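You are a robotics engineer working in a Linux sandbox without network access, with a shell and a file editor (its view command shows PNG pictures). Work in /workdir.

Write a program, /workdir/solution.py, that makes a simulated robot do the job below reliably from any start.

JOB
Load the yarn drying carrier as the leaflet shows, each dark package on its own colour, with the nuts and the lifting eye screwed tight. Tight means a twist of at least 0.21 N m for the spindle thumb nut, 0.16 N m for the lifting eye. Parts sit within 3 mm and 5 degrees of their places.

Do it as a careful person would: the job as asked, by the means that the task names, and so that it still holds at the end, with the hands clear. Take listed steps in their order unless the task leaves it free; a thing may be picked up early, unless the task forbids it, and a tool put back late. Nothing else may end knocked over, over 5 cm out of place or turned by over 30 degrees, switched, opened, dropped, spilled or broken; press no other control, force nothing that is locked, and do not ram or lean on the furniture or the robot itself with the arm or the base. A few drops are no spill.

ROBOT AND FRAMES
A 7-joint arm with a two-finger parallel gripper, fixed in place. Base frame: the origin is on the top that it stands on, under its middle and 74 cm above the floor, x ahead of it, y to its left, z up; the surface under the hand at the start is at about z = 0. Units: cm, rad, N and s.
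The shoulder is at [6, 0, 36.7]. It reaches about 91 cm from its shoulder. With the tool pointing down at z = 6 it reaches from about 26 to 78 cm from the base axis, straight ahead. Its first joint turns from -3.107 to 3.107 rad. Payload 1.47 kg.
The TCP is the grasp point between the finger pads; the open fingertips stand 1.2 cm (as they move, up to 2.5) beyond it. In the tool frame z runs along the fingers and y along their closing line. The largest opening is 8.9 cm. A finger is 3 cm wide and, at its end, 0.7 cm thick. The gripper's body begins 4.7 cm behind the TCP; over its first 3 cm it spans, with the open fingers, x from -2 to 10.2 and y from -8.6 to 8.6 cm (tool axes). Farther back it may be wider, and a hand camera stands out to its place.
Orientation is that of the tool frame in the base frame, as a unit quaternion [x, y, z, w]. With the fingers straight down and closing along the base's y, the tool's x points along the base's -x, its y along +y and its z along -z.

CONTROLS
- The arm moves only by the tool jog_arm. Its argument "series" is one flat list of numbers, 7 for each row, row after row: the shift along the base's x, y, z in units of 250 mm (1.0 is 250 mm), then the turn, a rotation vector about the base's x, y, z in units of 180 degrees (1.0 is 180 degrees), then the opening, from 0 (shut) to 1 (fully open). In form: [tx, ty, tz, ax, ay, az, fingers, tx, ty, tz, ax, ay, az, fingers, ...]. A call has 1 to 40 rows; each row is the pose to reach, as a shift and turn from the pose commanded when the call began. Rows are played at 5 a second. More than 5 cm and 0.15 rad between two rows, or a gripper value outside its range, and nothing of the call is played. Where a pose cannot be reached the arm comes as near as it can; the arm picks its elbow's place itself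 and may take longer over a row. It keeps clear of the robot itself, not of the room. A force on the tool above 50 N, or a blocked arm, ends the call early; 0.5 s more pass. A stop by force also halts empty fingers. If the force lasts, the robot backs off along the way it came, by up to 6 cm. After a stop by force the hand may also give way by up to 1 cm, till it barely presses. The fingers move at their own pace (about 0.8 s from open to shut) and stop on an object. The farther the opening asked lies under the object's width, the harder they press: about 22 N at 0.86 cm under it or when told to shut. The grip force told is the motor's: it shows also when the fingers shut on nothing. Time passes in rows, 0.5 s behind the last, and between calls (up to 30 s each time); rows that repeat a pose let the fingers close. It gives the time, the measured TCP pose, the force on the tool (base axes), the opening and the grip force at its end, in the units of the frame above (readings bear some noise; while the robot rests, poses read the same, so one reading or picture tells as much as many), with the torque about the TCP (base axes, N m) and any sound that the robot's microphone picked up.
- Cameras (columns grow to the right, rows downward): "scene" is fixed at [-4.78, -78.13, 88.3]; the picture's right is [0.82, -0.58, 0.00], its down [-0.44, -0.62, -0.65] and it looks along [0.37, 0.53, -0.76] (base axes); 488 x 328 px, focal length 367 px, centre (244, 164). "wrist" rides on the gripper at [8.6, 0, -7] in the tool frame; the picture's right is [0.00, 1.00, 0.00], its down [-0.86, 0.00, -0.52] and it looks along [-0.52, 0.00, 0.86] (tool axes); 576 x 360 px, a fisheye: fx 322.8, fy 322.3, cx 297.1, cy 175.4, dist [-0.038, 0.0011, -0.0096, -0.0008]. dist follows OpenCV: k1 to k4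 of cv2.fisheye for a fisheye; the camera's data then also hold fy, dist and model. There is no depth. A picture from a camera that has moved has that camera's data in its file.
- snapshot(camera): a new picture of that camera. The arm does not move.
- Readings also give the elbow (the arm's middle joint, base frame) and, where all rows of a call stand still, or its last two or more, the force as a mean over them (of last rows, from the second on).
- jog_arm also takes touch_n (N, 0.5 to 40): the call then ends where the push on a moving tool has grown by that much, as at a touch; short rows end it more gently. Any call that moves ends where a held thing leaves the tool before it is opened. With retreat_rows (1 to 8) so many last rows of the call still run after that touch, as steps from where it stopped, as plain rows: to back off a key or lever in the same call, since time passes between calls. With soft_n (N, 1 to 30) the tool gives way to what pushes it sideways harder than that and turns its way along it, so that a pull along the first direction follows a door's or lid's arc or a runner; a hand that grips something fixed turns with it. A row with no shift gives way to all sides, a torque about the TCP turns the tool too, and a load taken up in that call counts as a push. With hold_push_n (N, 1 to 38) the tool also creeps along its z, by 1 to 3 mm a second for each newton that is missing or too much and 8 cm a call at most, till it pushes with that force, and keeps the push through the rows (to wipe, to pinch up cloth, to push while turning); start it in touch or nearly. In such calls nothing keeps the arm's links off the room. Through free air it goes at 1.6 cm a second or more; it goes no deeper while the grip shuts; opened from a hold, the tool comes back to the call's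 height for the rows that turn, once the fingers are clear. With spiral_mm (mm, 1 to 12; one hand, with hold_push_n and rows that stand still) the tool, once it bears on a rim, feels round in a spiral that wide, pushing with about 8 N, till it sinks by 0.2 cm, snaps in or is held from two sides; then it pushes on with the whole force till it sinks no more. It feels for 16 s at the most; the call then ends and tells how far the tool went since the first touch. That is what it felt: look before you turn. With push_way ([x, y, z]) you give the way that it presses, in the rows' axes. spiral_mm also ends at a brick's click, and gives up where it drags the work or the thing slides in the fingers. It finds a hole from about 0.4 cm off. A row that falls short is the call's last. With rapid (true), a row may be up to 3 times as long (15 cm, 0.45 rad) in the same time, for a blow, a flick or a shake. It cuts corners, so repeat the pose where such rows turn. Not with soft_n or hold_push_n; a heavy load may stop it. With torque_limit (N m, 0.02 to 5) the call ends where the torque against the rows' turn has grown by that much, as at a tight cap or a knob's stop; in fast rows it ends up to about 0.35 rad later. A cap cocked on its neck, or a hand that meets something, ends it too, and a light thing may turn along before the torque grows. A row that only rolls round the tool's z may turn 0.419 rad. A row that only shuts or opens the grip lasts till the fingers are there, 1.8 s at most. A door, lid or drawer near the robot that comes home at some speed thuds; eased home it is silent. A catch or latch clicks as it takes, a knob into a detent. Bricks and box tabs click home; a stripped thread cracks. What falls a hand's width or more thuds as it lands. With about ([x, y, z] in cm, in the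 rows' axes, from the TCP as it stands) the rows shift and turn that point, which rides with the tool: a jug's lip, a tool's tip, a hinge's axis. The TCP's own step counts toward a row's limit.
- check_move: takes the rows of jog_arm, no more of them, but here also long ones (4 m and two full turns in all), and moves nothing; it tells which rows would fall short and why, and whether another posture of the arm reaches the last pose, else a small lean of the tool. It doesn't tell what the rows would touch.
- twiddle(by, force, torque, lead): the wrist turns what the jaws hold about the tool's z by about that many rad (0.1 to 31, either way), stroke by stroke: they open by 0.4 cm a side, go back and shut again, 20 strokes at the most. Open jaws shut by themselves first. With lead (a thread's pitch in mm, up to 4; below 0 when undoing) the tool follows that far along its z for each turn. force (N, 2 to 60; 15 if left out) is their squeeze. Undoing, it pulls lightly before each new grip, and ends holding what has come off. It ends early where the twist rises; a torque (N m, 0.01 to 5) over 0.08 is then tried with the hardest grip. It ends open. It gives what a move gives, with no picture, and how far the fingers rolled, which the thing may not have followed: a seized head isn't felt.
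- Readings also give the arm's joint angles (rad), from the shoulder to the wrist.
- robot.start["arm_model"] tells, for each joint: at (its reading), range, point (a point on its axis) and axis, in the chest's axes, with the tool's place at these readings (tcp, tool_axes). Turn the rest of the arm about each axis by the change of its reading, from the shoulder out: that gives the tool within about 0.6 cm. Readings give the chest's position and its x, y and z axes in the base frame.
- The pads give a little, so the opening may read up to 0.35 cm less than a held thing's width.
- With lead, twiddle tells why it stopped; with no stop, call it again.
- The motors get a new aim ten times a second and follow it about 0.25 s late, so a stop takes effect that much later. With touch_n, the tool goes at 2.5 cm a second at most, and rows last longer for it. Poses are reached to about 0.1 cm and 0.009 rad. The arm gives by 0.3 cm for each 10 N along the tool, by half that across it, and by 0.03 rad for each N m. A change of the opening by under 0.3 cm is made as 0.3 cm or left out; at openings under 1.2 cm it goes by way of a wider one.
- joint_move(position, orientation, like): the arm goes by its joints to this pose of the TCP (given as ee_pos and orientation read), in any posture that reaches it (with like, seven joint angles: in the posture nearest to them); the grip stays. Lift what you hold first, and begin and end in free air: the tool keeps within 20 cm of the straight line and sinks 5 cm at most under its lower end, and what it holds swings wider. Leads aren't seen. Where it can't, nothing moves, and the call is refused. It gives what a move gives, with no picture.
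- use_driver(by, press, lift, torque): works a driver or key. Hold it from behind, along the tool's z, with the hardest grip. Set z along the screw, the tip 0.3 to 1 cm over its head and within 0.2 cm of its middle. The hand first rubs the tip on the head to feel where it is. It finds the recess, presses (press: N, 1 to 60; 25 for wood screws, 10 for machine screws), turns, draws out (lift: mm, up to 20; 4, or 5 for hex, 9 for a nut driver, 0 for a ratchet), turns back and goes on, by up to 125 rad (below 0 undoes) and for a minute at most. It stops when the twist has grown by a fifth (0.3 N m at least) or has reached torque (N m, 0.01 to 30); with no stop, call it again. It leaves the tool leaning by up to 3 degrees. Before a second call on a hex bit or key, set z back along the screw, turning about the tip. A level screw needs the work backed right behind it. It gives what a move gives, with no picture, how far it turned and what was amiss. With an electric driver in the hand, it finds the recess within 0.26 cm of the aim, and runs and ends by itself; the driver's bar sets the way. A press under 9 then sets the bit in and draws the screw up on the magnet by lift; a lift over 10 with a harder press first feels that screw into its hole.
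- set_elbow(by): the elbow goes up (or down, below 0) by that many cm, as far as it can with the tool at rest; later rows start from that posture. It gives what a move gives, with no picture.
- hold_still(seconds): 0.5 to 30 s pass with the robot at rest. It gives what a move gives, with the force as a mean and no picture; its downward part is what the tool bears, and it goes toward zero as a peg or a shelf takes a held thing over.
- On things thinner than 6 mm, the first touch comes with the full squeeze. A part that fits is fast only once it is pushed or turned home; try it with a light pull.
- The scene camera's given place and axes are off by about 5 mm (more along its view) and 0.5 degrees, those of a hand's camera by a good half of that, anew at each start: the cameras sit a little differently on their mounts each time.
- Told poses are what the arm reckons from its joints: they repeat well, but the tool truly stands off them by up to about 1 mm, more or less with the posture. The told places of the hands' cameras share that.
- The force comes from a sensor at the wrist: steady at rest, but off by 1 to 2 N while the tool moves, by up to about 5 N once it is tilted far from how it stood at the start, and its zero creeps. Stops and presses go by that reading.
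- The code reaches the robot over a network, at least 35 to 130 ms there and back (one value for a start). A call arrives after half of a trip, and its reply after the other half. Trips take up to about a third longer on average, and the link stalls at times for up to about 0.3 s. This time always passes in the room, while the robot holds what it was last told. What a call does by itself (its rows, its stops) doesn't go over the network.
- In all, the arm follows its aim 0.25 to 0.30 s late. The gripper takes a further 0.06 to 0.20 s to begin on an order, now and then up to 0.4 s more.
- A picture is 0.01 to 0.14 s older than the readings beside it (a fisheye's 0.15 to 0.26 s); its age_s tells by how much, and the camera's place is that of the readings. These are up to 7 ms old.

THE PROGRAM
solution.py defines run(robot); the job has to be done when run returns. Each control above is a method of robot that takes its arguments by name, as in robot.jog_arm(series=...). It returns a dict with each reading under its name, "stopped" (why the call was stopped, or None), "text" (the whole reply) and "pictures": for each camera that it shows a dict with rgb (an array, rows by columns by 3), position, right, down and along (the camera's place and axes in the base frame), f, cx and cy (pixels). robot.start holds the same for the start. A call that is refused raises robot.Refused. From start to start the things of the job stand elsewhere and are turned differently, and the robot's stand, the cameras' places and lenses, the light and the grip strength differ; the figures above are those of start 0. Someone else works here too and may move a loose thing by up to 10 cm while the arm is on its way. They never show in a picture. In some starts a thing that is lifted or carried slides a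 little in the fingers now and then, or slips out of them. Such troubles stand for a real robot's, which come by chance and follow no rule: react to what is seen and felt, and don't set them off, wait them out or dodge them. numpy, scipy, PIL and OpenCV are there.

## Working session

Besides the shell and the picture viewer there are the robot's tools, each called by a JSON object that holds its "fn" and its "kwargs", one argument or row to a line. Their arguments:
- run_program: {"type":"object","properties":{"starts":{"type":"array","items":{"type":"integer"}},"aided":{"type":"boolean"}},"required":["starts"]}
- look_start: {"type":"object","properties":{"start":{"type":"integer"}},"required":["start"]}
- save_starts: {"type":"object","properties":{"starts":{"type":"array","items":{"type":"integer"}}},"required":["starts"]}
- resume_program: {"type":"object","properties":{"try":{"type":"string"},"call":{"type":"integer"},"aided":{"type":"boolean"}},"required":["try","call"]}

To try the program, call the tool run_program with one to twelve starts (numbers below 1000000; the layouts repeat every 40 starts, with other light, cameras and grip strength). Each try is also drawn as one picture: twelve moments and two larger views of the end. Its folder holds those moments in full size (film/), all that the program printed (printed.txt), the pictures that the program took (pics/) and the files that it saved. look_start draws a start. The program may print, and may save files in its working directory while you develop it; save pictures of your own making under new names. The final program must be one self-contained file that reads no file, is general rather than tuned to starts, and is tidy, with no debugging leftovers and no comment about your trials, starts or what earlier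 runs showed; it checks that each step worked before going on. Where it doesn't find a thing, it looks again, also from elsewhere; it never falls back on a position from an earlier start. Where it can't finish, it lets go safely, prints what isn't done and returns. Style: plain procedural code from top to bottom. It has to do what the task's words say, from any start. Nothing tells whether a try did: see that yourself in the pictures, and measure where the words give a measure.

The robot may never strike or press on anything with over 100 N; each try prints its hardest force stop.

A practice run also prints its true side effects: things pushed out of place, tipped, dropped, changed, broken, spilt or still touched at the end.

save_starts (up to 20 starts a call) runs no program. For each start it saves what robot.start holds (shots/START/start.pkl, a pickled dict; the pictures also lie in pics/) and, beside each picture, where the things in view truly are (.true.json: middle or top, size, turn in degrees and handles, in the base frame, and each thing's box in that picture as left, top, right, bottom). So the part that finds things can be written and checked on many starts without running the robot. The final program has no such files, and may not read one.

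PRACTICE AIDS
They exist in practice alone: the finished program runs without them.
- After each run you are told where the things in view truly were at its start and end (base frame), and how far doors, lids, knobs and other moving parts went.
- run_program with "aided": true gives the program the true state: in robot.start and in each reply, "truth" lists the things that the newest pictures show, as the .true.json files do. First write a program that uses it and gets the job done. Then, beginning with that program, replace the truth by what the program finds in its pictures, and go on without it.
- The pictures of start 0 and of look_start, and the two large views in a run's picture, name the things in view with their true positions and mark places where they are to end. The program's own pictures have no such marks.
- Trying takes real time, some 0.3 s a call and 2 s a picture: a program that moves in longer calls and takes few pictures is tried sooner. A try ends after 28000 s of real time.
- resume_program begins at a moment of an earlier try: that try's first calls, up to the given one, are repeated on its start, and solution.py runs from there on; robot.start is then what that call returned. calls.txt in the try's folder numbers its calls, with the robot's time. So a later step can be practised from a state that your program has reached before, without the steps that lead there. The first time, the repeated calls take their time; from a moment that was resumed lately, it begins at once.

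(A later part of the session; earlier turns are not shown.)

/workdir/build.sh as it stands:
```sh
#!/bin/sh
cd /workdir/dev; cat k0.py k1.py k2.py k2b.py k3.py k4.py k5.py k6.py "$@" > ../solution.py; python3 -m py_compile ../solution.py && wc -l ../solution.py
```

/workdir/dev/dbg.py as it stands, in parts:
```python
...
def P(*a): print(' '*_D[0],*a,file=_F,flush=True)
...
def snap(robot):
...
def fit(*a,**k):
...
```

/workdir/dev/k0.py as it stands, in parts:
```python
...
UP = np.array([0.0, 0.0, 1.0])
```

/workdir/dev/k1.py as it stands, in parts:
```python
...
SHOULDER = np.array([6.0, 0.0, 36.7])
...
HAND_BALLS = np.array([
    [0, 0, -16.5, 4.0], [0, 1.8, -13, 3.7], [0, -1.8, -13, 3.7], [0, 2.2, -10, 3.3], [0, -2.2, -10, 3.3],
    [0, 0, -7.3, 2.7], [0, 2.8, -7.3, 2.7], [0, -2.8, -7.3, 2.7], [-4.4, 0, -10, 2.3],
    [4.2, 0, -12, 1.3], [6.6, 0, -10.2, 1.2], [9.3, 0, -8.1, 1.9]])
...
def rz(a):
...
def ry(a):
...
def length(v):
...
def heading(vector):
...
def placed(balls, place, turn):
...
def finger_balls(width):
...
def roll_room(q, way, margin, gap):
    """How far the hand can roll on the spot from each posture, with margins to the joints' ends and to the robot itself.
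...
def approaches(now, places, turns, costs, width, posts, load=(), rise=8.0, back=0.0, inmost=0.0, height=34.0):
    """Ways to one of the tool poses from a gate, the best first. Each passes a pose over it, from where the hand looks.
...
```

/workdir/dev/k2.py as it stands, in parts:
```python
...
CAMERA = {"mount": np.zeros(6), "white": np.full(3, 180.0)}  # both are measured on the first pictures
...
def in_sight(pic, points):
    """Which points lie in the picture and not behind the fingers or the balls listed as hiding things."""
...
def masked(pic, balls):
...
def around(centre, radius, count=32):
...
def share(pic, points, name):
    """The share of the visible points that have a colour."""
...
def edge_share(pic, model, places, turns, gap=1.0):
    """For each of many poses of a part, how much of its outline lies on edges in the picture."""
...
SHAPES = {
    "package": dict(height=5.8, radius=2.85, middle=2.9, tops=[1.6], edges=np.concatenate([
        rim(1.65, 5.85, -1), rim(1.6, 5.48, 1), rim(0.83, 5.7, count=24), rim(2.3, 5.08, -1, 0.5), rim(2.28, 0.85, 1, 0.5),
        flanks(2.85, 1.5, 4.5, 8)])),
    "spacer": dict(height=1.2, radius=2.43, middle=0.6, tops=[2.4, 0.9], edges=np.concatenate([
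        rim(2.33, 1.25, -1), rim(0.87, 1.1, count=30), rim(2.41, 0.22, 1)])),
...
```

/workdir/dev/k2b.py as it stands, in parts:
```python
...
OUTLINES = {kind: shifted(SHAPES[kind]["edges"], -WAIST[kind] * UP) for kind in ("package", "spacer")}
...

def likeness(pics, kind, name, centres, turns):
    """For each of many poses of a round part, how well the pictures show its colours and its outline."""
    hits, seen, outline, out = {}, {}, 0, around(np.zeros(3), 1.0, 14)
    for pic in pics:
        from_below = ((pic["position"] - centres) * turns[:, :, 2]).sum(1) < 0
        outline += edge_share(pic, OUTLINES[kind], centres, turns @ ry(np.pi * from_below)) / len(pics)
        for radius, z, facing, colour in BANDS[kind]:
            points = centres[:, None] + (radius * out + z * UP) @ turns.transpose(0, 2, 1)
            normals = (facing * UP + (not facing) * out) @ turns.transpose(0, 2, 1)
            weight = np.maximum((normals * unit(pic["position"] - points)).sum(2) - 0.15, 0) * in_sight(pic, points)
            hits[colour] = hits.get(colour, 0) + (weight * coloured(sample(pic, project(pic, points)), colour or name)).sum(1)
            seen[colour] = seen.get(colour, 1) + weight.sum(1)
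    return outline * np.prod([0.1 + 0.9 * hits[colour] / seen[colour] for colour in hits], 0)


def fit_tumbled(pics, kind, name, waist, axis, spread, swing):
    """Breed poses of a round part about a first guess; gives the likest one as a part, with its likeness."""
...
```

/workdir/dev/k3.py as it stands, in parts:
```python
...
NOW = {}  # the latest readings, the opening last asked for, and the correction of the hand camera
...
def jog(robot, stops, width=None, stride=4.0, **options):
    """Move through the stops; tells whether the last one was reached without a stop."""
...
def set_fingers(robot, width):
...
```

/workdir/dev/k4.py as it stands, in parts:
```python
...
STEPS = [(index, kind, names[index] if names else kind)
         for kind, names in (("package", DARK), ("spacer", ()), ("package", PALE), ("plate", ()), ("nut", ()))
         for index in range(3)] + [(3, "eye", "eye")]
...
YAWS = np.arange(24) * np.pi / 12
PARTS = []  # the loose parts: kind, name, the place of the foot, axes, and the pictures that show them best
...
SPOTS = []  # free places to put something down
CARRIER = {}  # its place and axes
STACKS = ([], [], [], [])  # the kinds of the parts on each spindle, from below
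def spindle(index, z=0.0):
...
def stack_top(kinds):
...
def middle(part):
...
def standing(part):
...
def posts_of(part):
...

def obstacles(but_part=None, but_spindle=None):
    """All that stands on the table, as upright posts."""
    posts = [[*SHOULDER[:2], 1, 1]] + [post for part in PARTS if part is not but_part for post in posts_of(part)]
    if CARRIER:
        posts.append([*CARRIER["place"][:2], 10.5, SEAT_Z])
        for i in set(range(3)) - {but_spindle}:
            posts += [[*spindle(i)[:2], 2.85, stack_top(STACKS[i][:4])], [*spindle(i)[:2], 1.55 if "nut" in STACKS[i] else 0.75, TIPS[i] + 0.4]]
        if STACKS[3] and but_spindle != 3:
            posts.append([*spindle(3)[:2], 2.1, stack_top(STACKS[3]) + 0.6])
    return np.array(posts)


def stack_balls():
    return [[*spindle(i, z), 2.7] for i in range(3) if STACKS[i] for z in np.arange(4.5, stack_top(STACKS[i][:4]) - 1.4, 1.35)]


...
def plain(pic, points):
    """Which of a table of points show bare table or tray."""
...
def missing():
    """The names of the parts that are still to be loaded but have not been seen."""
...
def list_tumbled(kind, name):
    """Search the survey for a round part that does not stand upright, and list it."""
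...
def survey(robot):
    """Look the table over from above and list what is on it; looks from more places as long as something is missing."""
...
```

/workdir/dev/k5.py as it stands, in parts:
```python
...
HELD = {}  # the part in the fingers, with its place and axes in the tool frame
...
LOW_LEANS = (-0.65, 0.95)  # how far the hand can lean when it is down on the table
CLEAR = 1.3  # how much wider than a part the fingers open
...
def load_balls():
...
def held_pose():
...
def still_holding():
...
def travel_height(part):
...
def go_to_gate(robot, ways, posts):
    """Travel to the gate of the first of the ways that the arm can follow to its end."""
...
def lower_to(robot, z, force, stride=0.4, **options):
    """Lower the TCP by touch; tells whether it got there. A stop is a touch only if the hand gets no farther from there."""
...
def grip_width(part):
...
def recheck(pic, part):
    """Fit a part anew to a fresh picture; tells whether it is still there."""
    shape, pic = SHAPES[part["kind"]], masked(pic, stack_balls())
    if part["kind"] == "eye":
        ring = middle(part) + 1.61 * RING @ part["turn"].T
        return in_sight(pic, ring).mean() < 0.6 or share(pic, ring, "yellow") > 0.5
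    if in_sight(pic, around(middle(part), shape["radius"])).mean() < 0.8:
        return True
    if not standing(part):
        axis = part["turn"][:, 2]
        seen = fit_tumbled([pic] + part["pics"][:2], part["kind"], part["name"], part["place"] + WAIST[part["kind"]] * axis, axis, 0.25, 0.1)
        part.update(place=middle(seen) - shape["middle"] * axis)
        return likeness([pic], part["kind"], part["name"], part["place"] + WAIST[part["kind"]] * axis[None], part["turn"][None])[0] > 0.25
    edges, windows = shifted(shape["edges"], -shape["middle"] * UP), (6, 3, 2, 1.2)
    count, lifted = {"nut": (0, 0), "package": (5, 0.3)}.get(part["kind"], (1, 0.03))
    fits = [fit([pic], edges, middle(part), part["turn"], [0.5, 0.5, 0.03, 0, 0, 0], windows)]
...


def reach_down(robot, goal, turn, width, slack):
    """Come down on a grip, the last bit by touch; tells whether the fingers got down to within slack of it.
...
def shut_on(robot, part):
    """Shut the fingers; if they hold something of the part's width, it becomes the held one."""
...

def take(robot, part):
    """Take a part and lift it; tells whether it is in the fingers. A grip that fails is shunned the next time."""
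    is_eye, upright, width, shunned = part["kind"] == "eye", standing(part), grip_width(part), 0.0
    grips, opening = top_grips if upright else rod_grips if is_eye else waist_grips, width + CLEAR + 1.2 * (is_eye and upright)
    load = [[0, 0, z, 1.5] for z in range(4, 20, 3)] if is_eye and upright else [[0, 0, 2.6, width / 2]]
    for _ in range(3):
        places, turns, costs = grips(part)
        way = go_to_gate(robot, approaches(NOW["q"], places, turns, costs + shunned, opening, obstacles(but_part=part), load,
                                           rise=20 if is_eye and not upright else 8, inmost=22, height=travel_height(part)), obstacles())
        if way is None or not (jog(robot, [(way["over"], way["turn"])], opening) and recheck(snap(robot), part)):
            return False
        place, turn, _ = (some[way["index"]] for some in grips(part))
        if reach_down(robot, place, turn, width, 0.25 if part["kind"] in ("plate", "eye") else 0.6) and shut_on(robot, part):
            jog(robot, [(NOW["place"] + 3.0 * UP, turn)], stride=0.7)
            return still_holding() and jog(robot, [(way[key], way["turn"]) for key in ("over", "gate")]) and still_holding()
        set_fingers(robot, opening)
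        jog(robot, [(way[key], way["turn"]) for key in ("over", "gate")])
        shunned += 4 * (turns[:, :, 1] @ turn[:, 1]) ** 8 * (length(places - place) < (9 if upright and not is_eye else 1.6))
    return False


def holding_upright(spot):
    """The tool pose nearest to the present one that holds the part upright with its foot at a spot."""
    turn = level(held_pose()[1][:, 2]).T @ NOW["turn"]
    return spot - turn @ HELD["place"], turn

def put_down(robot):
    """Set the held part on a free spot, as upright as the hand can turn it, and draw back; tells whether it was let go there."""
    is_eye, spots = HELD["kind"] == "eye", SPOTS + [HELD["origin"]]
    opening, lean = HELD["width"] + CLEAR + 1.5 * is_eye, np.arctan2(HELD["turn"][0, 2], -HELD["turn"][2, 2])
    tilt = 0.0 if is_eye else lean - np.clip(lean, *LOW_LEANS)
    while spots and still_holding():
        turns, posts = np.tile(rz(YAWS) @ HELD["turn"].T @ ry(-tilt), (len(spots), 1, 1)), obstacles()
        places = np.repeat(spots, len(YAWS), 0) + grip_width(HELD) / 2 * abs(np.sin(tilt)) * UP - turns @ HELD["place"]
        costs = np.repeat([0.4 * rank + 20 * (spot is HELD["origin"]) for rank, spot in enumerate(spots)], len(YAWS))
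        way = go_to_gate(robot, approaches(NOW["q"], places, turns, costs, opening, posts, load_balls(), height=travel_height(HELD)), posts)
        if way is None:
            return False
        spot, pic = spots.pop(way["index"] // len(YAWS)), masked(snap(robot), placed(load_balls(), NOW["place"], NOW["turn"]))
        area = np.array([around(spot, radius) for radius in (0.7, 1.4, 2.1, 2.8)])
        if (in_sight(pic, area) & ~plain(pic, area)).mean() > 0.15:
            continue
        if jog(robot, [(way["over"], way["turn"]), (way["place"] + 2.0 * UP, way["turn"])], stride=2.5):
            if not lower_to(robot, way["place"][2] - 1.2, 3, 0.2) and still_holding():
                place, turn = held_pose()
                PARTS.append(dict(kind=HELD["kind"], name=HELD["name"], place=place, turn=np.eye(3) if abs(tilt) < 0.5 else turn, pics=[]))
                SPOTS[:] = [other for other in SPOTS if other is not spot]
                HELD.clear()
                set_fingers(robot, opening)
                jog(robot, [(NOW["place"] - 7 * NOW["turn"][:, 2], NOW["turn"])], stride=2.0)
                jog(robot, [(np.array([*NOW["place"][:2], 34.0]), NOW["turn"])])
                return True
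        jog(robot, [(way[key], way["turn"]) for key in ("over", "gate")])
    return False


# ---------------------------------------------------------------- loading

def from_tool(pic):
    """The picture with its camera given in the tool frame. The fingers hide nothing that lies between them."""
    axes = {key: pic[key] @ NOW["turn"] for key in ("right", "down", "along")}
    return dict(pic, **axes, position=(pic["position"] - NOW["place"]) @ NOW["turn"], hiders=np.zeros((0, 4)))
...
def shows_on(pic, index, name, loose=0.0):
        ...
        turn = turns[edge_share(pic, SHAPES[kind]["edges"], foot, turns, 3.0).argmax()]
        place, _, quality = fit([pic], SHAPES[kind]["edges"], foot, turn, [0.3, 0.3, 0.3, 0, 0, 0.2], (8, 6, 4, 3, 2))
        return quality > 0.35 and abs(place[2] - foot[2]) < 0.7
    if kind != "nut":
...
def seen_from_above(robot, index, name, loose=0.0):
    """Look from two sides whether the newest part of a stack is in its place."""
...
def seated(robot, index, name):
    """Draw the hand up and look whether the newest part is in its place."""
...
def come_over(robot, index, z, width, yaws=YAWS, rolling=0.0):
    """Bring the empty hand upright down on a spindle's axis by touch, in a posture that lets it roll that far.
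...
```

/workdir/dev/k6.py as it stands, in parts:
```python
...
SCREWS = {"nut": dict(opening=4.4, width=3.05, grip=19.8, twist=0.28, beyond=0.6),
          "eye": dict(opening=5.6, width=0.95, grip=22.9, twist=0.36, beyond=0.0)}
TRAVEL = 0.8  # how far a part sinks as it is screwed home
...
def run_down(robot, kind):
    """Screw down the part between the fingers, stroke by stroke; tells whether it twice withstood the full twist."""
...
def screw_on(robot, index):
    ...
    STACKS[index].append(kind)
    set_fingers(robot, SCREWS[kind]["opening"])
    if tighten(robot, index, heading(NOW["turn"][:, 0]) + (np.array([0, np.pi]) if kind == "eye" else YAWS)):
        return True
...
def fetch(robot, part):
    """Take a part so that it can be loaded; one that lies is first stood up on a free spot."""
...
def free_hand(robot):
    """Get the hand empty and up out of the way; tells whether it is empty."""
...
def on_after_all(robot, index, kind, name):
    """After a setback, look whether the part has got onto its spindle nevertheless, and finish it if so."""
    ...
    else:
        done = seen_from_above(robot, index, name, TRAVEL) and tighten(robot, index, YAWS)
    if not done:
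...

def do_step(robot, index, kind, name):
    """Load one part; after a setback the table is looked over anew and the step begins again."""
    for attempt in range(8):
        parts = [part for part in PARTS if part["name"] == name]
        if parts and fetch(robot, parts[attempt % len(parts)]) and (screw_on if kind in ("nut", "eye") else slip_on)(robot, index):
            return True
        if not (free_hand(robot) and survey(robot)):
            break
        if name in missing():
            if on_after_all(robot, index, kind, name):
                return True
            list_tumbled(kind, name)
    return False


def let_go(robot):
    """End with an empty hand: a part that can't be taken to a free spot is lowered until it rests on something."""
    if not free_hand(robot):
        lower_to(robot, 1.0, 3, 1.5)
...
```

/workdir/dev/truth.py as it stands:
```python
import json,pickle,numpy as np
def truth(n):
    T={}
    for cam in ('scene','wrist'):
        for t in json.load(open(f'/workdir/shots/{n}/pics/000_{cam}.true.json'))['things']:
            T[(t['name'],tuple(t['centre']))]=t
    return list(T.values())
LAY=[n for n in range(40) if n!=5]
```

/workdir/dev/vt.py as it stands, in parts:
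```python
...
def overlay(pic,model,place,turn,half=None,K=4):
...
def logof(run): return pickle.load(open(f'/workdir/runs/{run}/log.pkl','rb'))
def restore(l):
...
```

View /workdir/pics/m.png

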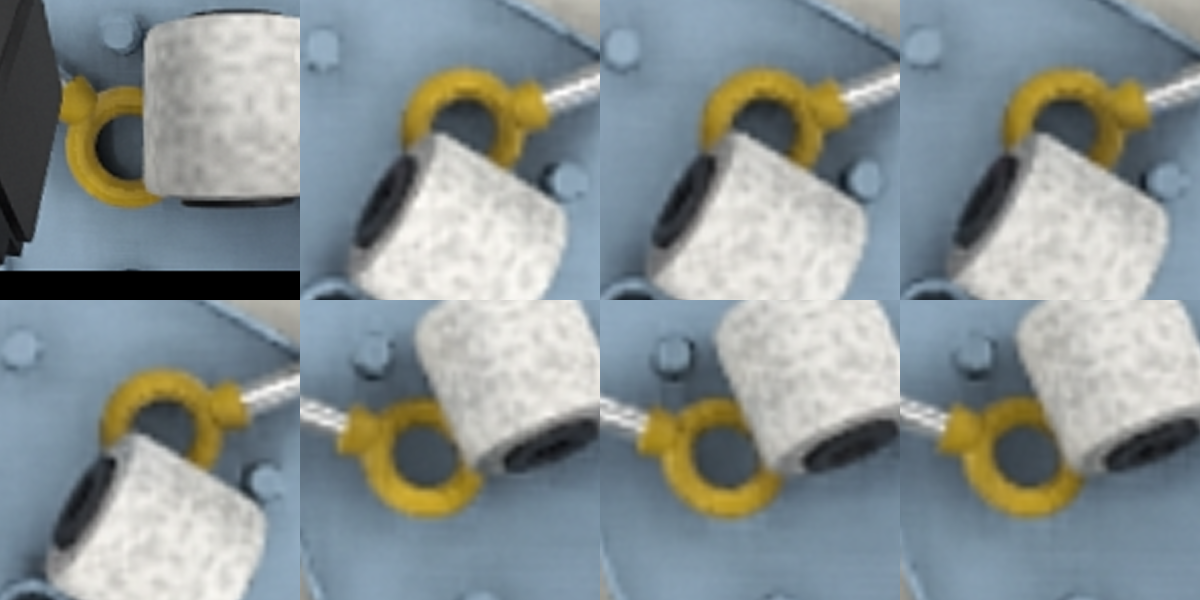

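```bash
cd /workdir; grep -B3 -A22 "snap 159 " runs/031_start49/trace.txt | cut -c1-175
```

```text
  tumbled white [(array([36.96, 25.24,  3.76]), array([-0.98,  0.03,  0.18]), np.float64(0.68))]
  > take {white [39.81 25.15  3.23]} t=1360
   way 97 rank 0 cost 6.5 z[ 0.72 -0.02 -0.7 ] x[ 0.7  -0.02  0.72] q[-0.    0.71  0.84  2.57 -2.17  1.16  2.7 ]
   snap 159 [37.5  25.26 12.82]
   < recheck { } {white [39.81 25.15  3.23]} = False
  < take  = False
  > free_hand  t=1398
  < free_hand  = True
  > survey  t=1404
   snap 160 [ 21.93 -39.4   34.52]
   snap 161 [ 44.37 -18.28  34.56]
   snap 162 [46.49 12.48 34.59]
   snap 163 [27.43 36.67 34.56]
   snap 164 [29.52 35.34 34.6 ]
   snap 165 [47.22 10.27 34.6 ]
   snap 166 [ 43.24 -20.43  34.6 ]
   snap 167 [ 19.71 -40.14  34.61]
   < find_carrier  = True
   < eye_in  = {eye [49.08 40.51  2.79]}
   snap 168 [ 15.6  -36.8   34.58]
   snap 169 [ 31.5  -28.19  34.58]
   snap 170 [33.86 18.84 34.57]
   snap 171 [20.02 30.51 34.57]
   < eye_in  = {eye [48.63 40.98  2.97]}
   snap 172 [ 19.19 -57.59  34.56]
   snap 173 [ 57.37 -29.2   34.56]
```

```bash
cd /workdir; cat > dev/t31.py <<'E'
from vt import *
from PIL import Image
L=logof('031_start49'); l=L[159]; pic=restore(l)
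part=[p for p in PARTS if p['name']=='white'][0]; part['pics']=[L[i]['pic'] for i in part['pics']]
axis=part['turn'][:,2]; w=part['place']+2.9*axis
print(w,[t['centre'] for t in l['truth'] if 'white' in t['name']])
for pics in ([pic],[pic]+part['pics'][:2],part['pics']):
    s=fit_tumbled(pics,'package','white',w,axis,0.25,0.1); print(middle(s),s['turn'][:,2],s['likeness'],likeness([pic],'package','white',middle(s)[None],s['turn'][None]), edge_share(pic,OUTLINES['package'],middle(s)[None],s['turn'][None]))
Image.fromarray(np.hstack([overlay(pic,OUTLINES['package'],middle(s),s['turn']),cv2.resize(pic['rgb'],(640,400))])).save('pics/m.png')
print(CAMERA['white'])
E
python3 dev/t31.py
```

```text
[36.96 25.24  3.76] [[36.9, 25.1, 3.7]]
[36.52 25.04  3.4 ] [-0.88  0.12  0.46] 0.24101755278451825 [0.24] [0.46]
[36.89 25.19  3.79] [-0.97  0.02  0.23] 0.5842927827691698 [0.07] [0.78]
[36.88 25.26  4.01] [-0.98  0.01  0.18] 0.6847968872569735 [0.06] [0.63]
[199. 197. 189.]
```

View /workdir/pics/m.png

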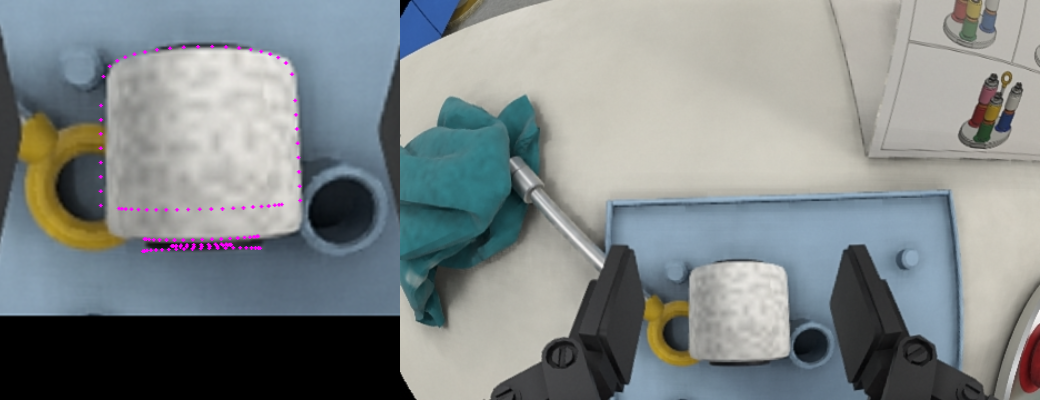

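```bash
cd /workdir; cat > dev/ed.py <<'E'
def sub(f,old,new,count=1):
    f='/workdir/dev/%s.py'%f
    s=open(f).read(); assert s.count(old)>=1,(f,old); open(f,'w').write(s.replace(old,new) if count==0 else s.replace(old,new,count))
def fn(f,name,new):
    import re
    f='/workdir/dev/%s.py'%f; s=open(f).read(); a=s.index('def %s('%name); m=re.search(r'\n\n\n(?=\S)',s[a:]); b=a+m.start()+1 if m else len(s)
    open(f,'w').write(s[:a]+new.strip('\n')+'\n'+s[b:])
E
cd dev; python3 - <<'E'
from ed import *
sub('k2b','''def likeness(pics, kind, name, centres, turns):
    """For each of many poses of a round part, how well the pictures show its colours and its outline."""''','''def likeness(pics, kind, name, centres, turns, unseen=0.0):
    """For each of many poses of a round part, how well the pictures show its colours and its outline.

    unseen is what a colour counts for that lies out of sight."""''')
sub('k2b','hits.get(colour, 0)','hits.get(colour, unseen)')
sub('k5','''axis[None], part["turn"][None])[0] > 0.25''','''axis[None], part["turn"][None], 0.8)[0] > 0.25''')
sub('k4','''def obstacles(but_part=None, but_spindle=None):
    """All that stands on the table, as upright posts."""
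    posts = [[*SHOULDER[:2], 1, 1]] + [post for part in PARTS if part is not but_part for post in posts_of(part)]''',
'''def obstacles(but_part=None, but_spindle=None, felt=0.0):
    """All that stands on the table, as upright posts. The loose parts count as lower by felt, where touch is to find them."""
    posts = [[*SHOULDER[:2], 1, 1]] + [[x, y, r, top - felt] for part in PARTS if part is not but_part for x, y, r, top in posts_of(part)]''')
fn('k5','take','''
def take(robot, part):
    """Take a part and lift it; tells whether it is in the fingers. A grip that fails is shunned the next time."""
    is_eye, upright, width, shunned = part["kind"] == "eye", standing(part), grip_width(part), 0.0
    grips, opening = top_grips if upright else rod_grips if is_eye else waist_grips, width + CLEAR + 1.2 * (is_eye and upright)
    load = [[0, 0, z, 1.5] for z in range(4, 20, 3)] if is_eye and upright else [[0, 0, 2.6, width / 2]]
    for _ in range(3):
        places, turns, costs = grips(part)
        plans = (approaches(NOW["q"], places, turns, costs + shunned, opening, obstacles(but_part=part, felt=felt), load,
                            rise=20 if is_eye and not upright else 8, inmost=22, height=travel_height(part)) for felt in (0, 1.3, 2.6))
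        way = go_to_gate(robot, next(filter(None, plans), []), obstacles())
        if way is None or not (jog(robot, [(way["over"], way["turn"])], opening) and recheck(snap(robot), part)):
            return False
        place, turn, _ = (some[way["index"]] for some in grips(part))
        if reach_down(robot, place, turn, width, 0.25 if part["kind"] in ("plate", "eye") else 0.6) and shut_on(robot, part):
            if jog(robot, [(NOW["place"] + 3.0 * UP, turn)], stride=0.5, touch_n=15) or not still_holding():
                return still_holding() and jog(robot, [(way[key], way["turn"]) for key in ("over", "gate")]) and still_holding()
            lower_to(robot, place[2], 3)
            HELD.clear()
        set_fingers(robot, opening)
        jog(robot, [(way[key], way["turn"]) for key in ("over", "gate")])
        shunned += 4 * (turns[:, :, 1] @ turn[:, 1]) ** 8 * (length(places - place) < (9 if upright and not is_eye else 1.6))
    return False
''')
fn('k5','put_down','''
def put_down(robot):
    """Set the held part on a free spot, as upright as the hand can turn it, and draw back; tells whether it was let go there."""
    is_eye, spots = HELD["kind"] == "eye", SPOTS + [HELD["origin"]]
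    opening, lean = HELD["width"] + CLEAR + 1.5 * is_eye, np.arctan2(HELD["turn"][0, 2], -HELD["turn"][2, 2])
    tilt = 0.0 if is_eye else lean - np.clip(lean, *LOW_LEANS)
    turn, hand = HELD["turn"].T @ ry(-tilt), np.concatenate([HAND_BALLS + [0, 0, 0, 1.4], finger_balls(HELD["width"])])
    height = max(grip_width(HELD) / 2 * abs(np.sin(tilt)), (hand[:, 3] - (hand[:, :3] - HELD["place"]) @ turn[2]).max() * (not is_eye))
    while spots and still_holding():
        turns, posts = np.tile(rz(YAWS) @ turn, (len(spots), 1, 1)), obstacles()
        places = np.repeat(spots, len(YAWS), 0) + height * UP - turns @ HELD["place"]
        costs = np.repeat([0.4 * rank + 20 * (spot is HELD["origin"]) for rank, spot in enumerate(spots)], len(YAWS))
        way = go_to_gate(robot, approaches(NOW["q"], places, turns, costs, opening, posts, load_balls(), height=travel_height(HELD)), posts)
        if way is None:
            return False
        spot, pic = spots.pop(way["index"] // len(YAWS)), masked(snap(robot), placed(load_balls(), NOW["place"], NOW["turn"]))
        area = np.array([around(spot, radius) for radius in (0.7, 1.4, 2.1, 2.8)])
        if (in_sight(pic, area) & ~plain(pic, area)).mean() > 0.15:
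            continue
        if jog(robot, [(way["over"], way["turn"]), (way["place"] + 2.0 * UP, way["turn"])], stride=2.5):
            touched = not lower_to(robot, way["place"][2] - 1.2, 3, 0.2)
            if (touched or not is_eye) and still_holding():
                place, axes = held_pose()
                if abs(tilt) < 0.5:
                    place, axes = place if is_eye else place * [1, 1, 0] + 0.25 * UP * (height > 0.5) + place[2] * UP * (height <= 0.5), np.eye(3)
                PARTS.append(dict(kind=HELD["kind"], name=HELD["name"], place=place, turn=axes, pics=[]))
                SPOTS[:] = [other for other in SPOTS if other is not spot]
                HELD.clear()
                set_fingers(robot, opening)
                jog(robot, [(NOW["place"] - 7 * NOW["turn"][:, 2], NOW["turn"])], stride=2.0)
                jog(robot, [(np.array([*NOW["place"][:2], 34.0]), NOW["turn"])])
                return True
        jog(robot, [(way[key], way["turn"]) for key in ("over", "gate")])
    return False
''')
sub('k5','''                place, axes = held_pose()
                if abs(tilt) < 0.5:
                    place, axes = place if is_eye else place * [1, 1, 0] + 0.25 * UP * (height > 0.5) + place[2] * UP * (height <= 0.5), np.eye(3)
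                PARTS.append(dict(kind=HELD["kind"], name=HELD["name"], place=place, turn=axes, pics=[]))
''','''                place, axes = held_pose()
                if abs(tilt) < 0.5:
                    place, axes = np.array([*place[:2], 0.5 * (share(pic, area[-1], "tray") > 0.4)]), np.eye(3)
                PARTS.append(dict(kind=HELD["kind"], name=HELD["name"], place=place, turn=axes, pics=[]))
''')
# the ring's heading
sub('k5','''        place, _, quality = fit([pic], SHAPES[kind]["edges"], foot, turn, [0.3, 0.3, 0.3, 0, 0, 0.2], (8, 6, 4, 3, 2))
''','''        place, turn, quality = fit([pic], SHAPES[kind]["edges"], foot, turn, [0.3, 0.3, 0.3, 0, 0, 0.2], (8, 6, 4, 3, 2))
        CARRIER["ring"] = heading(turn[:, 0])
''')
sub('k4','CARRIER = {}  # its place and axes','CARRIER = {}  # its place and axes, and the heading of the ring once the eye is on')
fn('k6','tighten','''
def tighten(robot, index):
    """Screw tight the nut or eye that stands on its thread; tells whether it is tight in its place."""
    kind = STACKS[index][-1]
    for _ in range(3):
        yaws = CARRIER["ring"] + np.array([0, np.pi]) if kind == "eye" else YAWS
        if not (rise(robot) and come_over(robot, index, SCREWS[kind]["grip"], SCREWS[kind]["opening"], yaws, 3.9)):
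            return False
        tight = run_down(robot, kind)
        if seated(robot, index, kind) and tight:
            return True
        if not seen_from_above(robot, index, kind, TRAVEL):
            break
    return False
''')
sub('k6','''    set_fingers(robot, SCREWS[kind]["opening"])
    if tighten(robot, index, heading(NOW["turn"][:, 0]) + (np.array([0, np.pi]) if kind == "eye" else YAWS)):''','''    CARRIER["ring"] = heading(NOW["turn"][:, 0])
    set_fingers(robot, SCREWS[kind]["opening"])
    if tighten(robot, index):''')
sub('k6','tighten(robot, index, YAWS)','tighten(robot, index)')
fn('k6','do_step','''
def do_step(robot, index, kind, name):
    """Load one part; after a setback the table is looked over anew and the step begins again."""
    let_off = False
    for attempt in range(8):
        parts = [part for part in PARTS if part["name"] == name]
        if parts and fetch(robot, parts[attempt % len(parts)]):
            if (screw_on if kind in ("nut", "eye") else slip_on)(robot, index):
                return True
            let_off = let_off or not still_holding()
        if not (free_hand(robot) and survey(robot)):
            break
        if (let_off or name in missing()) and on_after_all(robot, index, kind, name):
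            return True
        if name in missing() or attempt > 2:
            list_tumbled(kind, name)
    return False
''')
sub('k4','''    return [[*spindle(i, z), 2.7] for i in range(3) if STACKS[i] for z in np.arange(4.5, stack_top(STACKS[i][:4]) - 1.4, 1.35)]
''','''    return [[*spindle(i, z), 2.7] for i in range(3) if STACKS[i] for z in np.arange(4.5, stack_top(STACKS[i][:4]) - 1.4, 1.35)]
''')
E
grep -n "stack_balls" k*.py | cut -c1-150
```

```text
k4.py:65:def stack_balls():
k4.py:176:    pics = nearest([masked(pic, stack_balls()) for pic in pics], waist) or nut["pics"]
k4.py:204:        PARTS.extend(tumbled_in([masked(pic, stack_balls()) for pic in SURVEY], kind, name, taken)[:1])
k4.py:234:                  for one in sightings(masked(pic, stack_balls()), kind, DISC_Z if kind == "seat" else 0.4)]
k5.py:130:    shape, pic = SHAPES[part["kind"]], masked(pic, stack_balls())
k5.py:291:    pic = masked(masked(pic, stack_balls()), placed(load_balls(), NOW["place"], NOW["turn"]) if HELD else ())
```

```bash
cd /workdir; cat > dev/e9.py <<'E'


_survey2=survey
def survey(robot):
    r=_survey2(robot)
    PARTS.sort(key=standing)
    if r and len(STEPS)==16:
        index=int(np.argmin([length((spindle(i)-SHOULDER)[:2]) for i in range(3)]))
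        if 'white' in missing() or any(p['name']=='white' and p['place'][1]>60.5 and p['place'][0]>41 for p in PARTS): index=1
        STEPS[:]=[s for s in STEPS if s[0] in (index,3)]
        P('nearest',index,length((spindle(index)-SHOULDER)[:2]))
    return r
E
cat >> dev/dbg.py <<'E'
_fr=free_roll
def free_roll(robot,way):
    r=_fr(robot,way)
    if r<1.5 and (way<0 or NOW['width']<3.6): P('  free_roll',way,'%.2f'%r,'model %.2f'%roll_room(NOW['q'][None],way,0.08,-9)[0],NOW['q'],NOW['width'])
    return r
E
sed -i 's/f_code.co_name!=.free_roll./f_code.co_name!="free_roll"/' dev/dbg.py; ./build.sh dbg.py e9.py
```

```text
1722 ../solution.py
```

{"fn": "run_program", "kwargs": {
  "starts": [67,69,70,49,63,47],
  "aided": true
}}

```text
start 67: the program ran to its end; ended at 2224 s after 1368 calls; force stops 0; side effects: none; picture: runs/032_start67/film.png
truly, at the start (base frame, cm): drying carrier middle [25.8, 14.8, 9.2], turned -90.0 degrees; red yarn package middle [41.4, 40.8, 3.5], turned 21.0 degrees; pink yarn package middle [19.1, 45.2, 3.4], turned -86.0 degrees; package spacer middle [37.2, -3.7, 1.1], turned -89.0 degrees; top plate middle [27.7, -3.8, 1.1], turned -89.0 degrees; green yarn package middle [20.1, 36.2, 3.4], turned -95.0 degrees; yellow yarn package middle [29.6, 35.4, 3.4], turned -95.0 degrees; package spacer middle [37.4, -11.9, 1.1], turned -89.0 degrees; top plate middle [27.9, -12.0, 1.1], turned -89.0 degrees; blue yarn package middle [24.3, 54.2, 3.5], turned -100.0 degrees; white yarn package middle [40.3, 50.6, 3.4], turned -95.0 degrees; package spacer middle [30.5, -33.3, 0.6], turned -53.0 degrees; top plate middle [31.8, -19.8, 1.1], turned 6.0 degrees; spindle thumb nut middle [20.1, -3.5, 1.4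], turned 171.0 degrees; spindle thumb nut middle [19.3, -7.7, 1.4], turned -25.0 degrees; spindle thumb nut middle [18.5, -20.4, 1.4], turned -89.0 degrees
truly, at the end (base frame, cm): drying carrier middle [25.7, 14.8, 9.2], turned -90.0 degrees; red yarn package middle [29.0, 20.4, 5.9], turned 49.0 degrees; pink yarn package middle [28.9, 20.4, 12.9], turned -132.0 degrees; package spacer middle [19.2, 14.9, 9.4], turned 83.0 degrees; top plate middle [28.9, 20.4, 16.4], turned -60.0 degrees; green yarn package middle [19.3, 14.8, 5.9], turned -110.0 degrees; yellow yarn package middle [19.3, 14.7, 12.9], turned -125.0 degrees; top plate middle [29.0, 9.3, 16.4], turned -61.0 degrees; blue yarn package middle [29.0, 9.1, 5.9], turned -162.0 degrees; white yarn package middle [28.9, 9.2, 12.9], turned 175.0 degrees; top plate middle [19.2, 14.8, 16.4], turned 129.0 degrees; spindle thumb nut middle [29.0, 20.4, 17.8], turned -66.0 degrees; spindle thumb nut middle [29.0, 9.2, 17.8], turned -37.0 degrees; spindle thumb nut middle [19.2, 14.8, 17.8], turned 91.0 degrees; lifting eye middle [25.7, 14.8, 13.4], turned 0.0 degrees; drying carrier leaflet middle [58.0, 16.5, 13.3], turned -89.0 degrees
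The carrier is loaded, and the nuts and the eye are tight.
stacks [5, 5, 5, 1] t 2224 cpu 444

start 69: the program ran to its end; ended at 2838 s after 1437 calls; force stops 0; side effects: none; picture: runs/032_start69/film.png
truly, at the start (base frame, cm): drying carrier middle [27.1, 18.9, 9.2], turned -97.0 degrees; red yarn package middle [41.1, 47.9, 3.5], turned 10.0 degrees; pink yarn package middle [19.3, 54.8, 3.4], turned -86.0 degrees; package spacer middle [39.5, 0.2, 1.1], turned -90.0 degrees; top plate middle [31.8, -2.9, 1.1], turned 92.0 degrees; green yarn package middle [27.3, 51.6, 3.4], turned 92.0 degrees; yellow yarn package middle [29.8, 39.5, 3.4], turned -86.0 degrees; package spacer middle [39.5, -8.0, 1.1], turned -90.0 degrees; top plate middle [32.4, -27.6, 0.6], turned -5.0 degrees; blue yarn package middle [18.8, 46.5, 3.4], turned 88.0 degrees; white yarn package middle [38.3, 56.1, 3.4], turned -86.0 degrees; package spacer middle [39.5, -16.2, 1.1], turned -90.0 degrees; top plate middle [29.0, -11.8, 1.1], turned 90.0 degrees; spindle thumb nut middle [22.7, 2.9, 1.4], turned -52.0 degrees; spindle thumb nut middle [20.5, -8.0, 1.4], turned -90.0 degrees; spindle thumb nut middle [20.9, -18.3, 1.4], turned 151.0 degrees
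truly, at the end (base frame, cm): drying carrier middle [27.1, 18.9, 9.2], turned -97.0 degrees; red yarn package middle [31.0, 24.1, 5.9], turned 40.0 degrees; pink yarn package middle [14.4, 56.4, 3.4], turned -89.0 degrees; package spacer middle [31.0, 24.0, 9.4], turned 108.0 degrees; top plate middle [31.9, -3.0, 1.1], turned 92.0 degrees; green yarn package middle [20.6, 19.7, 5.9], turned 135.0 degrees; yellow yarn package middle [24.3, 40.6, 3.4], turned -90.0 degrees; package spacer middle [29.5, 12.9, 9.4], turned -110.0 degrees; top plate middle [32.4, -27.6, 0.6], turned -5.0 degrees; blue yarn package middle [29.5, 12.9, 5.9], turned -47.0 degrees; white yarn package middle [33.3, 56.9, 3.4], turned -89.0 degrees; package spacer middle [20.6, 19.7, 9.4], turned -1.0 degrees; top plate middle [29.0, -11.9, 1.1], turned 90.0 degrees; spindle thumb nut middle [22.8, 2.8, 1.4], turned -52.0 degrees; spindle thumb nut middle [20.5, -8.1, 1.4], turned -90.0 degrees; spindle thumb nut middle [20.9, -18.4, 1.4], turned 151.0 degrees
Not loaded: yellow package, white package, pink package, plate, plate, plate, nut, nut, nut, eye
stacks [2, 2, 2, 0] t 2838 cpu 971

start 70: the program ran to its end; ended at 1208 s after 695 calls; force stops 0; side effects: none; picture: runs/032_start70/film.png
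truly, at the start (base frame, cm): drying carrier middle [31.3, -3.9, 9.2], turned -126.0 degrees; red yarn package middle [69.6, -1.5, 2.9], turned 154.0 degrees; pink yarn package middle [52.3, 25.0, 3.4], turned -132.0 degrees; package spacer middle [28.1, -27.8, 1.1], turned -135.0 degrees; top plate middle [21.4, -21.1, 1.1], turned -135.0 degrees; green yarn package middle [45.3, 17.9, 3.4], turned 157.0 degrees; yellow yarn package middle [53.0, 14.2, 3.4], turned 40.0 degrees; package spacer middle [22.3, -33.6, 1.1], turned -135.0 degrees; top plate middle [15.6, -26.9, 1.1], turned -135.0 degrees; blue yarn package middle [59.3, 18.6, 3.4], turned -132.0 degrees; white yarn package middle [66.3, 12.2, 3.4], turned -132.0 degrees; package spacer middle [1.8, -42.1, 0.6], turned -11.0 degrees; top plate middle [12.8, -35.3, 1.1], turned 138.0 degrees; spindle thumb nut middle [15.0, -18.1, 1.4], turned 73.0 degrees; spindle thumb nut middle [8.8, -20.1, 1.4], turned -135.0 degrees; spindle thumb nut middle [5.1, -24.5, 1.4], turned 5.0 degrees
truly, at the end (base frame, cm): drying carrier middle [31.3, -3.9, 9.2], turned -126.0 degrees; red yarn package middle [37.2, -1.3, 5.9], turned 139.0 degrees; pink yarn package middle [37.2, -1.3, 12.9], turned -99.0 degrees; package spacer middle [26.0, -0.1, 9.4], turned -121.0 degrees; green yarn package middle [26.0, -0.2, 5.9], turned -173.0 degrees; yellow yarn package middle [26.1, 0.0, 12.9], turned -124.0 degrees; package spacer middle [30.6, -10.4, 9.4], turned -48.0 degrees; top plate middle [15.6, -26.9, 1.1], turned -135.0 degrees; blue yarn package middle [30.5, -10.4, 5.9], turned -162.0 degrees; white yarn package middle [30.5, -10.4, 12.9], turned 150.0 degrees; package spacer middle [37.2, -1.3, 9.4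], turned 31.0 degrees; top plate middle [12.8, -35.3, 1.1], turned 138.0 degrees; spindle thumb nut middle [15.0, -18.1, 1.4], turned 73.0 degrees; spindle thumb nut middle [8.8, -20.1, 1.4], turned -135.0 degrees; spindle thumb nut middle [5.1, -24.5, 1.4], turned 5.0 degrees; lifting eye middle [57.4, 9.5, 10.5], turned -132.0 degrees
Not loaded: plate, plate, plate, nut, nut, nut, eye
stacks [3, 3, 3, 0] t 1208 cpu 334

start 49: the program ran to its end; ended at 1772 s after 928 calls; force stops 0; side effects: none; picture: runs/032_start49/film.png
truly, at the start (base frame, cm): drying carrier middle [25.5, -7.1, 9.2], turned -88.0 degrees; red yarn package middle [41.7, 16.6, 3.5], turned 31.0 degrees; pink yarn package middle [23.0, 25.7, 3.4], turned -88.0 degrees; package spacer middle [34.9, -54.2, 0.6], turned 32.0 degrees; top plate middle [30.0, -24.8, 1.1], turned -90.0 degrees; green yarn package middle [20.6, 13.1, 3.4], turned -90.0 degrees; yellow yarn package middle [33.1, 11.2, 3.4], turned -106.0 degrees; package spacer middle [39.5, -33.0, 1.1], turned -90.0 degrees; top plate middle [30.0, -33.0, 1.1], turned -90.0 degrees; blue yarn package middle [30.0, 29.0, 3.4], turned -90.0 degrees; white yarn package middle [36.9, 25.1, 3.7], turned 45.0 degrees; package spacer middle [39.5, -41.2, 1.1], turned -90.0 degrees; top plate middle [24.4, -55.1, 0.6], turned -77.0 degrees; spindle thumb nut middle [23.3, -26.5, 1.4], turned -143.0 degrees; spindle thumb nut middle [20.5, -33.0, 1.4], turned -90.0 degrees; spindle thumb nut middle [22.5, -41.8, 1.4], turned 60.0 degrees
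truly, at the end (base frame, cm): drying carrier middle [25.5, -7.1, 9.2], turned -88.0 degrees; red yarn package middle [28.5, -1.5, 5.9], turned 29.0 degrees; pink yarn package middle [28.7, -1.4, 12.9], turned -163.0 degrees; package spacer middle [28.6, -1.5, 9.4], turned 91.0 degrees; top plate middle [30.0, -24.8, 1.1], turned -90.0 degrees; green yarn package middle [19.0, -7.2, 5.9], turned -136.0 degrees; yellow yarn package middle [19.0, -7.3, 12.9], turned 74.0 degrees; package spacer middle [19.0, -7.3, 9.4], turned 143.0 degrees; top plate middle [30.0, -33.0, 1.1], turned -90.0 degrees; blue yarn package middle [28.8, -12.7, 5.9], turned 165.0 degrees; white yarn package middle [28.9, -12.6, 12.9], turned 101.0 degrees; package spacer middle [28.9, -12.7, 9.4], turned -120.0 degrees; top plate middle [24.4, -55.1, 0.6], turned -77.0 degrees; spindle thumb nut middle [23.3, -26.5, 1.4], turned -143.0 degrees; spindle thumb nut middle [20.5, -33.0, 1.4], turned -90.0 degrees; spindle thumb nut middle [22.5, -41.8, 1.4], turned 60.0 degrees
Not loaded: plate, plate, plate, nut, nut, nut, eye
stacks [3, 3, 3, 0] t 1772 cpu 565

start 63: the program ran to its end; ended at 1378 s after 961 calls; force stops 0; side effects: none; picture: runs/032_start63/film.png
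truly, at the start (base frame, cm): drying carrier middle [26.0, 8.3, 9.2], turned -94.0 degrees; red yarn package middle [38.9, 30.0, 3.4], turned -86.0 degrees; pink yarn package middle [18.9, 44.7, 3.4], turned -86.0 degrees; package spacer middle [39.5, -9.8, 1.1], turned -90.0 degrees; top plate middle [30.0, -9.8, 1.1], turned -90.0 degrees; green yarn package middle [20.0, 28.7, 3.4], turned -86.0 degrees; yellow yarn package middle [29.4, 29.3, 3.4], turned -86.0 degrees; package spacer middle [39.5, -18.0, 1.1], turned -90.0 degrees; top plate middle [32.4, -21.6, 1.1], turned -163.0 degrees; blue yarn package middle [28.4, 45.3, 3.4], turned -86.0 degrees; white yarn package middle [37.9, 45.9, 3.4], turned -86.0 degrees; package spacer middle [37.6, -38.7, 0.6], turned -147.0 degrees; top plate middle [25.2, -33.8, 0.6], turned -3.0 degrees; spindle thumb nut middle [25.3, -3.6, 1.8], turned -7.0 degrees; spindle thumb nut middle [20.5, -18.0, 1.4], turned -90.0 degrees; spindle thumb nut middle [21.6, -23.7, 1.4], turned -156.0 degrees
truly, at the end (base frame, cm): drying carrier middle [26.1, 8.3, 9.2], turned -93.0 degrees; red yarn package middle [29.7, 13.7, 5.9], turned -103.0 degrees; pink yarn package middle [29.7, 13.7, 12.9], turned -178.0 degrees; package spacer middle [19.6, 8.7, 9.4], turned 76.0 degrees; top plate middle [29.7, 13.7, 16.4], turned -45.0 degrees; green yarn package middle [19.6, 8.7, 5.9], turned 69.0 degrees; yellow yarn package middle [19.6, 8.7, 12.9], turned 150.0 degrees; package spacer middle [29.6, 13.7, 9.4], turned -48.0 degrees; top plate middle [19.6, 8.6, 16.4], turned -161.0 degrees; blue yarn package middle [29.0, 2.5, 5.9], turned -130.0 degrees; white yarn package middle [29.0, 2.4, 12.9], turned 168.0 degrees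; package spacer middle [29.0, 2.4, 9.4], turned -56.0 degrees; top plate middle [29.0, 2.4, 16.4], turned -3.0 degrees; spindle thumb nut middle [19.6, 8.7, 17.8], turned 172.0 degrees; spindle thumb nut middle [29.6, 13.7, 17.8], turned -140.0 degrees; spindle thumb nut middle [29.0, 2.5, 17.8], turned -131.0 degrees
The carrier is loaded, and the nuts and the eye are tight.
stacks [5, 5, 5, 1] t 1378 cpu 112

start 47: the program ran to its end; ended at 2231 s after 1378 calls; force stops 0; side effects: none; picture: runs/032_start47/film.png
truly, at the start (base frame, cm): drying carrier middle [26.7, 23.6, 9.2], turned -85.0 degrees; red yarn package middle [49.0, 52.9, 2.9], turned 86.0 degrees; pink yarn package middle [21.3, 51.7, 3.4], turned -41.0 degrees; package spacer middle [39.5, 5.2, 1.1], turned -90.0 degrees; top plate middle [30.0, 5.2, 1.1], turned -90.0 degrees; green yarn package middle [20.5, 43.1, 3.4], turned -90.0 degrees; yellow yarn package middle [30.0, 43.0, 3.4], turned -90.0 degrees; package spacer middle [37.5, -23.4, 0.6], turned -34.0 degrees; top plate middle [34.5, -2.8, 1.1], turned -53.0 degrees; blue yarn package middle [30.0, 59.0, 3.4], turned -90.0 degrees; white yarn package middle [41.5, 61.8, 3.7], turned 17.0 degrees; package spacer middle [39.5, -11.2, 1.1], turned -90.0 degrees; top plate middle [25.7, -20.3, 0.6], turned 117.0 degrees; spindle thumb nut middle [20.5, 5.2, 1.4], turned -90.0 degrees; spindle thumb nut middle [22.6, -1.1, 1.4], turned -100.0 degrees; spindle thumb nut middle [32.5, -12.1, 1.4], turned -175.0 degrees
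truly, at the end (base frame, cm): drying carrier middle [26.7, 23.6, 9.2], turned -85.0 degrees; red yarn package middle [29.4, 29.5, 5.9], turned 26.0 degrees; pink yarn package middle [29.5, 29.5, 12.9], turned -26.0 degrees; package spacer middle [20.2, 23.0, 9.4], turned -63.0 degrees; top plate middle [20.2, 23.0, 16.4], turned -76.0 degrees; green yarn package middle [20.2, 23.0, 5.9], turned -60.0 degrees; yellow yarn package middle [20.2, 23.0, 12.9], turned -45.0 degrees; package spacer middle [29.5, 29.5, 9.4], turned 54.0 degrees; top plate middle [29.5, 29.5, 16.4], turned 21.0 degrees; blue yarn package middle [30.5, 18.3, 5.9], turned -165.0 degrees; white yarn package middle [30.4, 18.2, 12.9], turned -13.0 degrees; package spacer middle [30.5, 18.3, 9.4], turned 2.0 degrees; top plate middle [30.5, 18.2, 16.4], turned -167.0 degrees; spindle thumb nut middle [20.2, 23.1, 17.8], turned -33.0 degrees; spindle thumb nut middle [30.4, 18.3, 17.8], turned -153.0 degrees; spindle thumb nut middle [29.5, 29.5, 17.8], turned 159.0 degrees
Not loaded: eye
stacks [5, 5, 5, 0] t 2231 cpu 434
```

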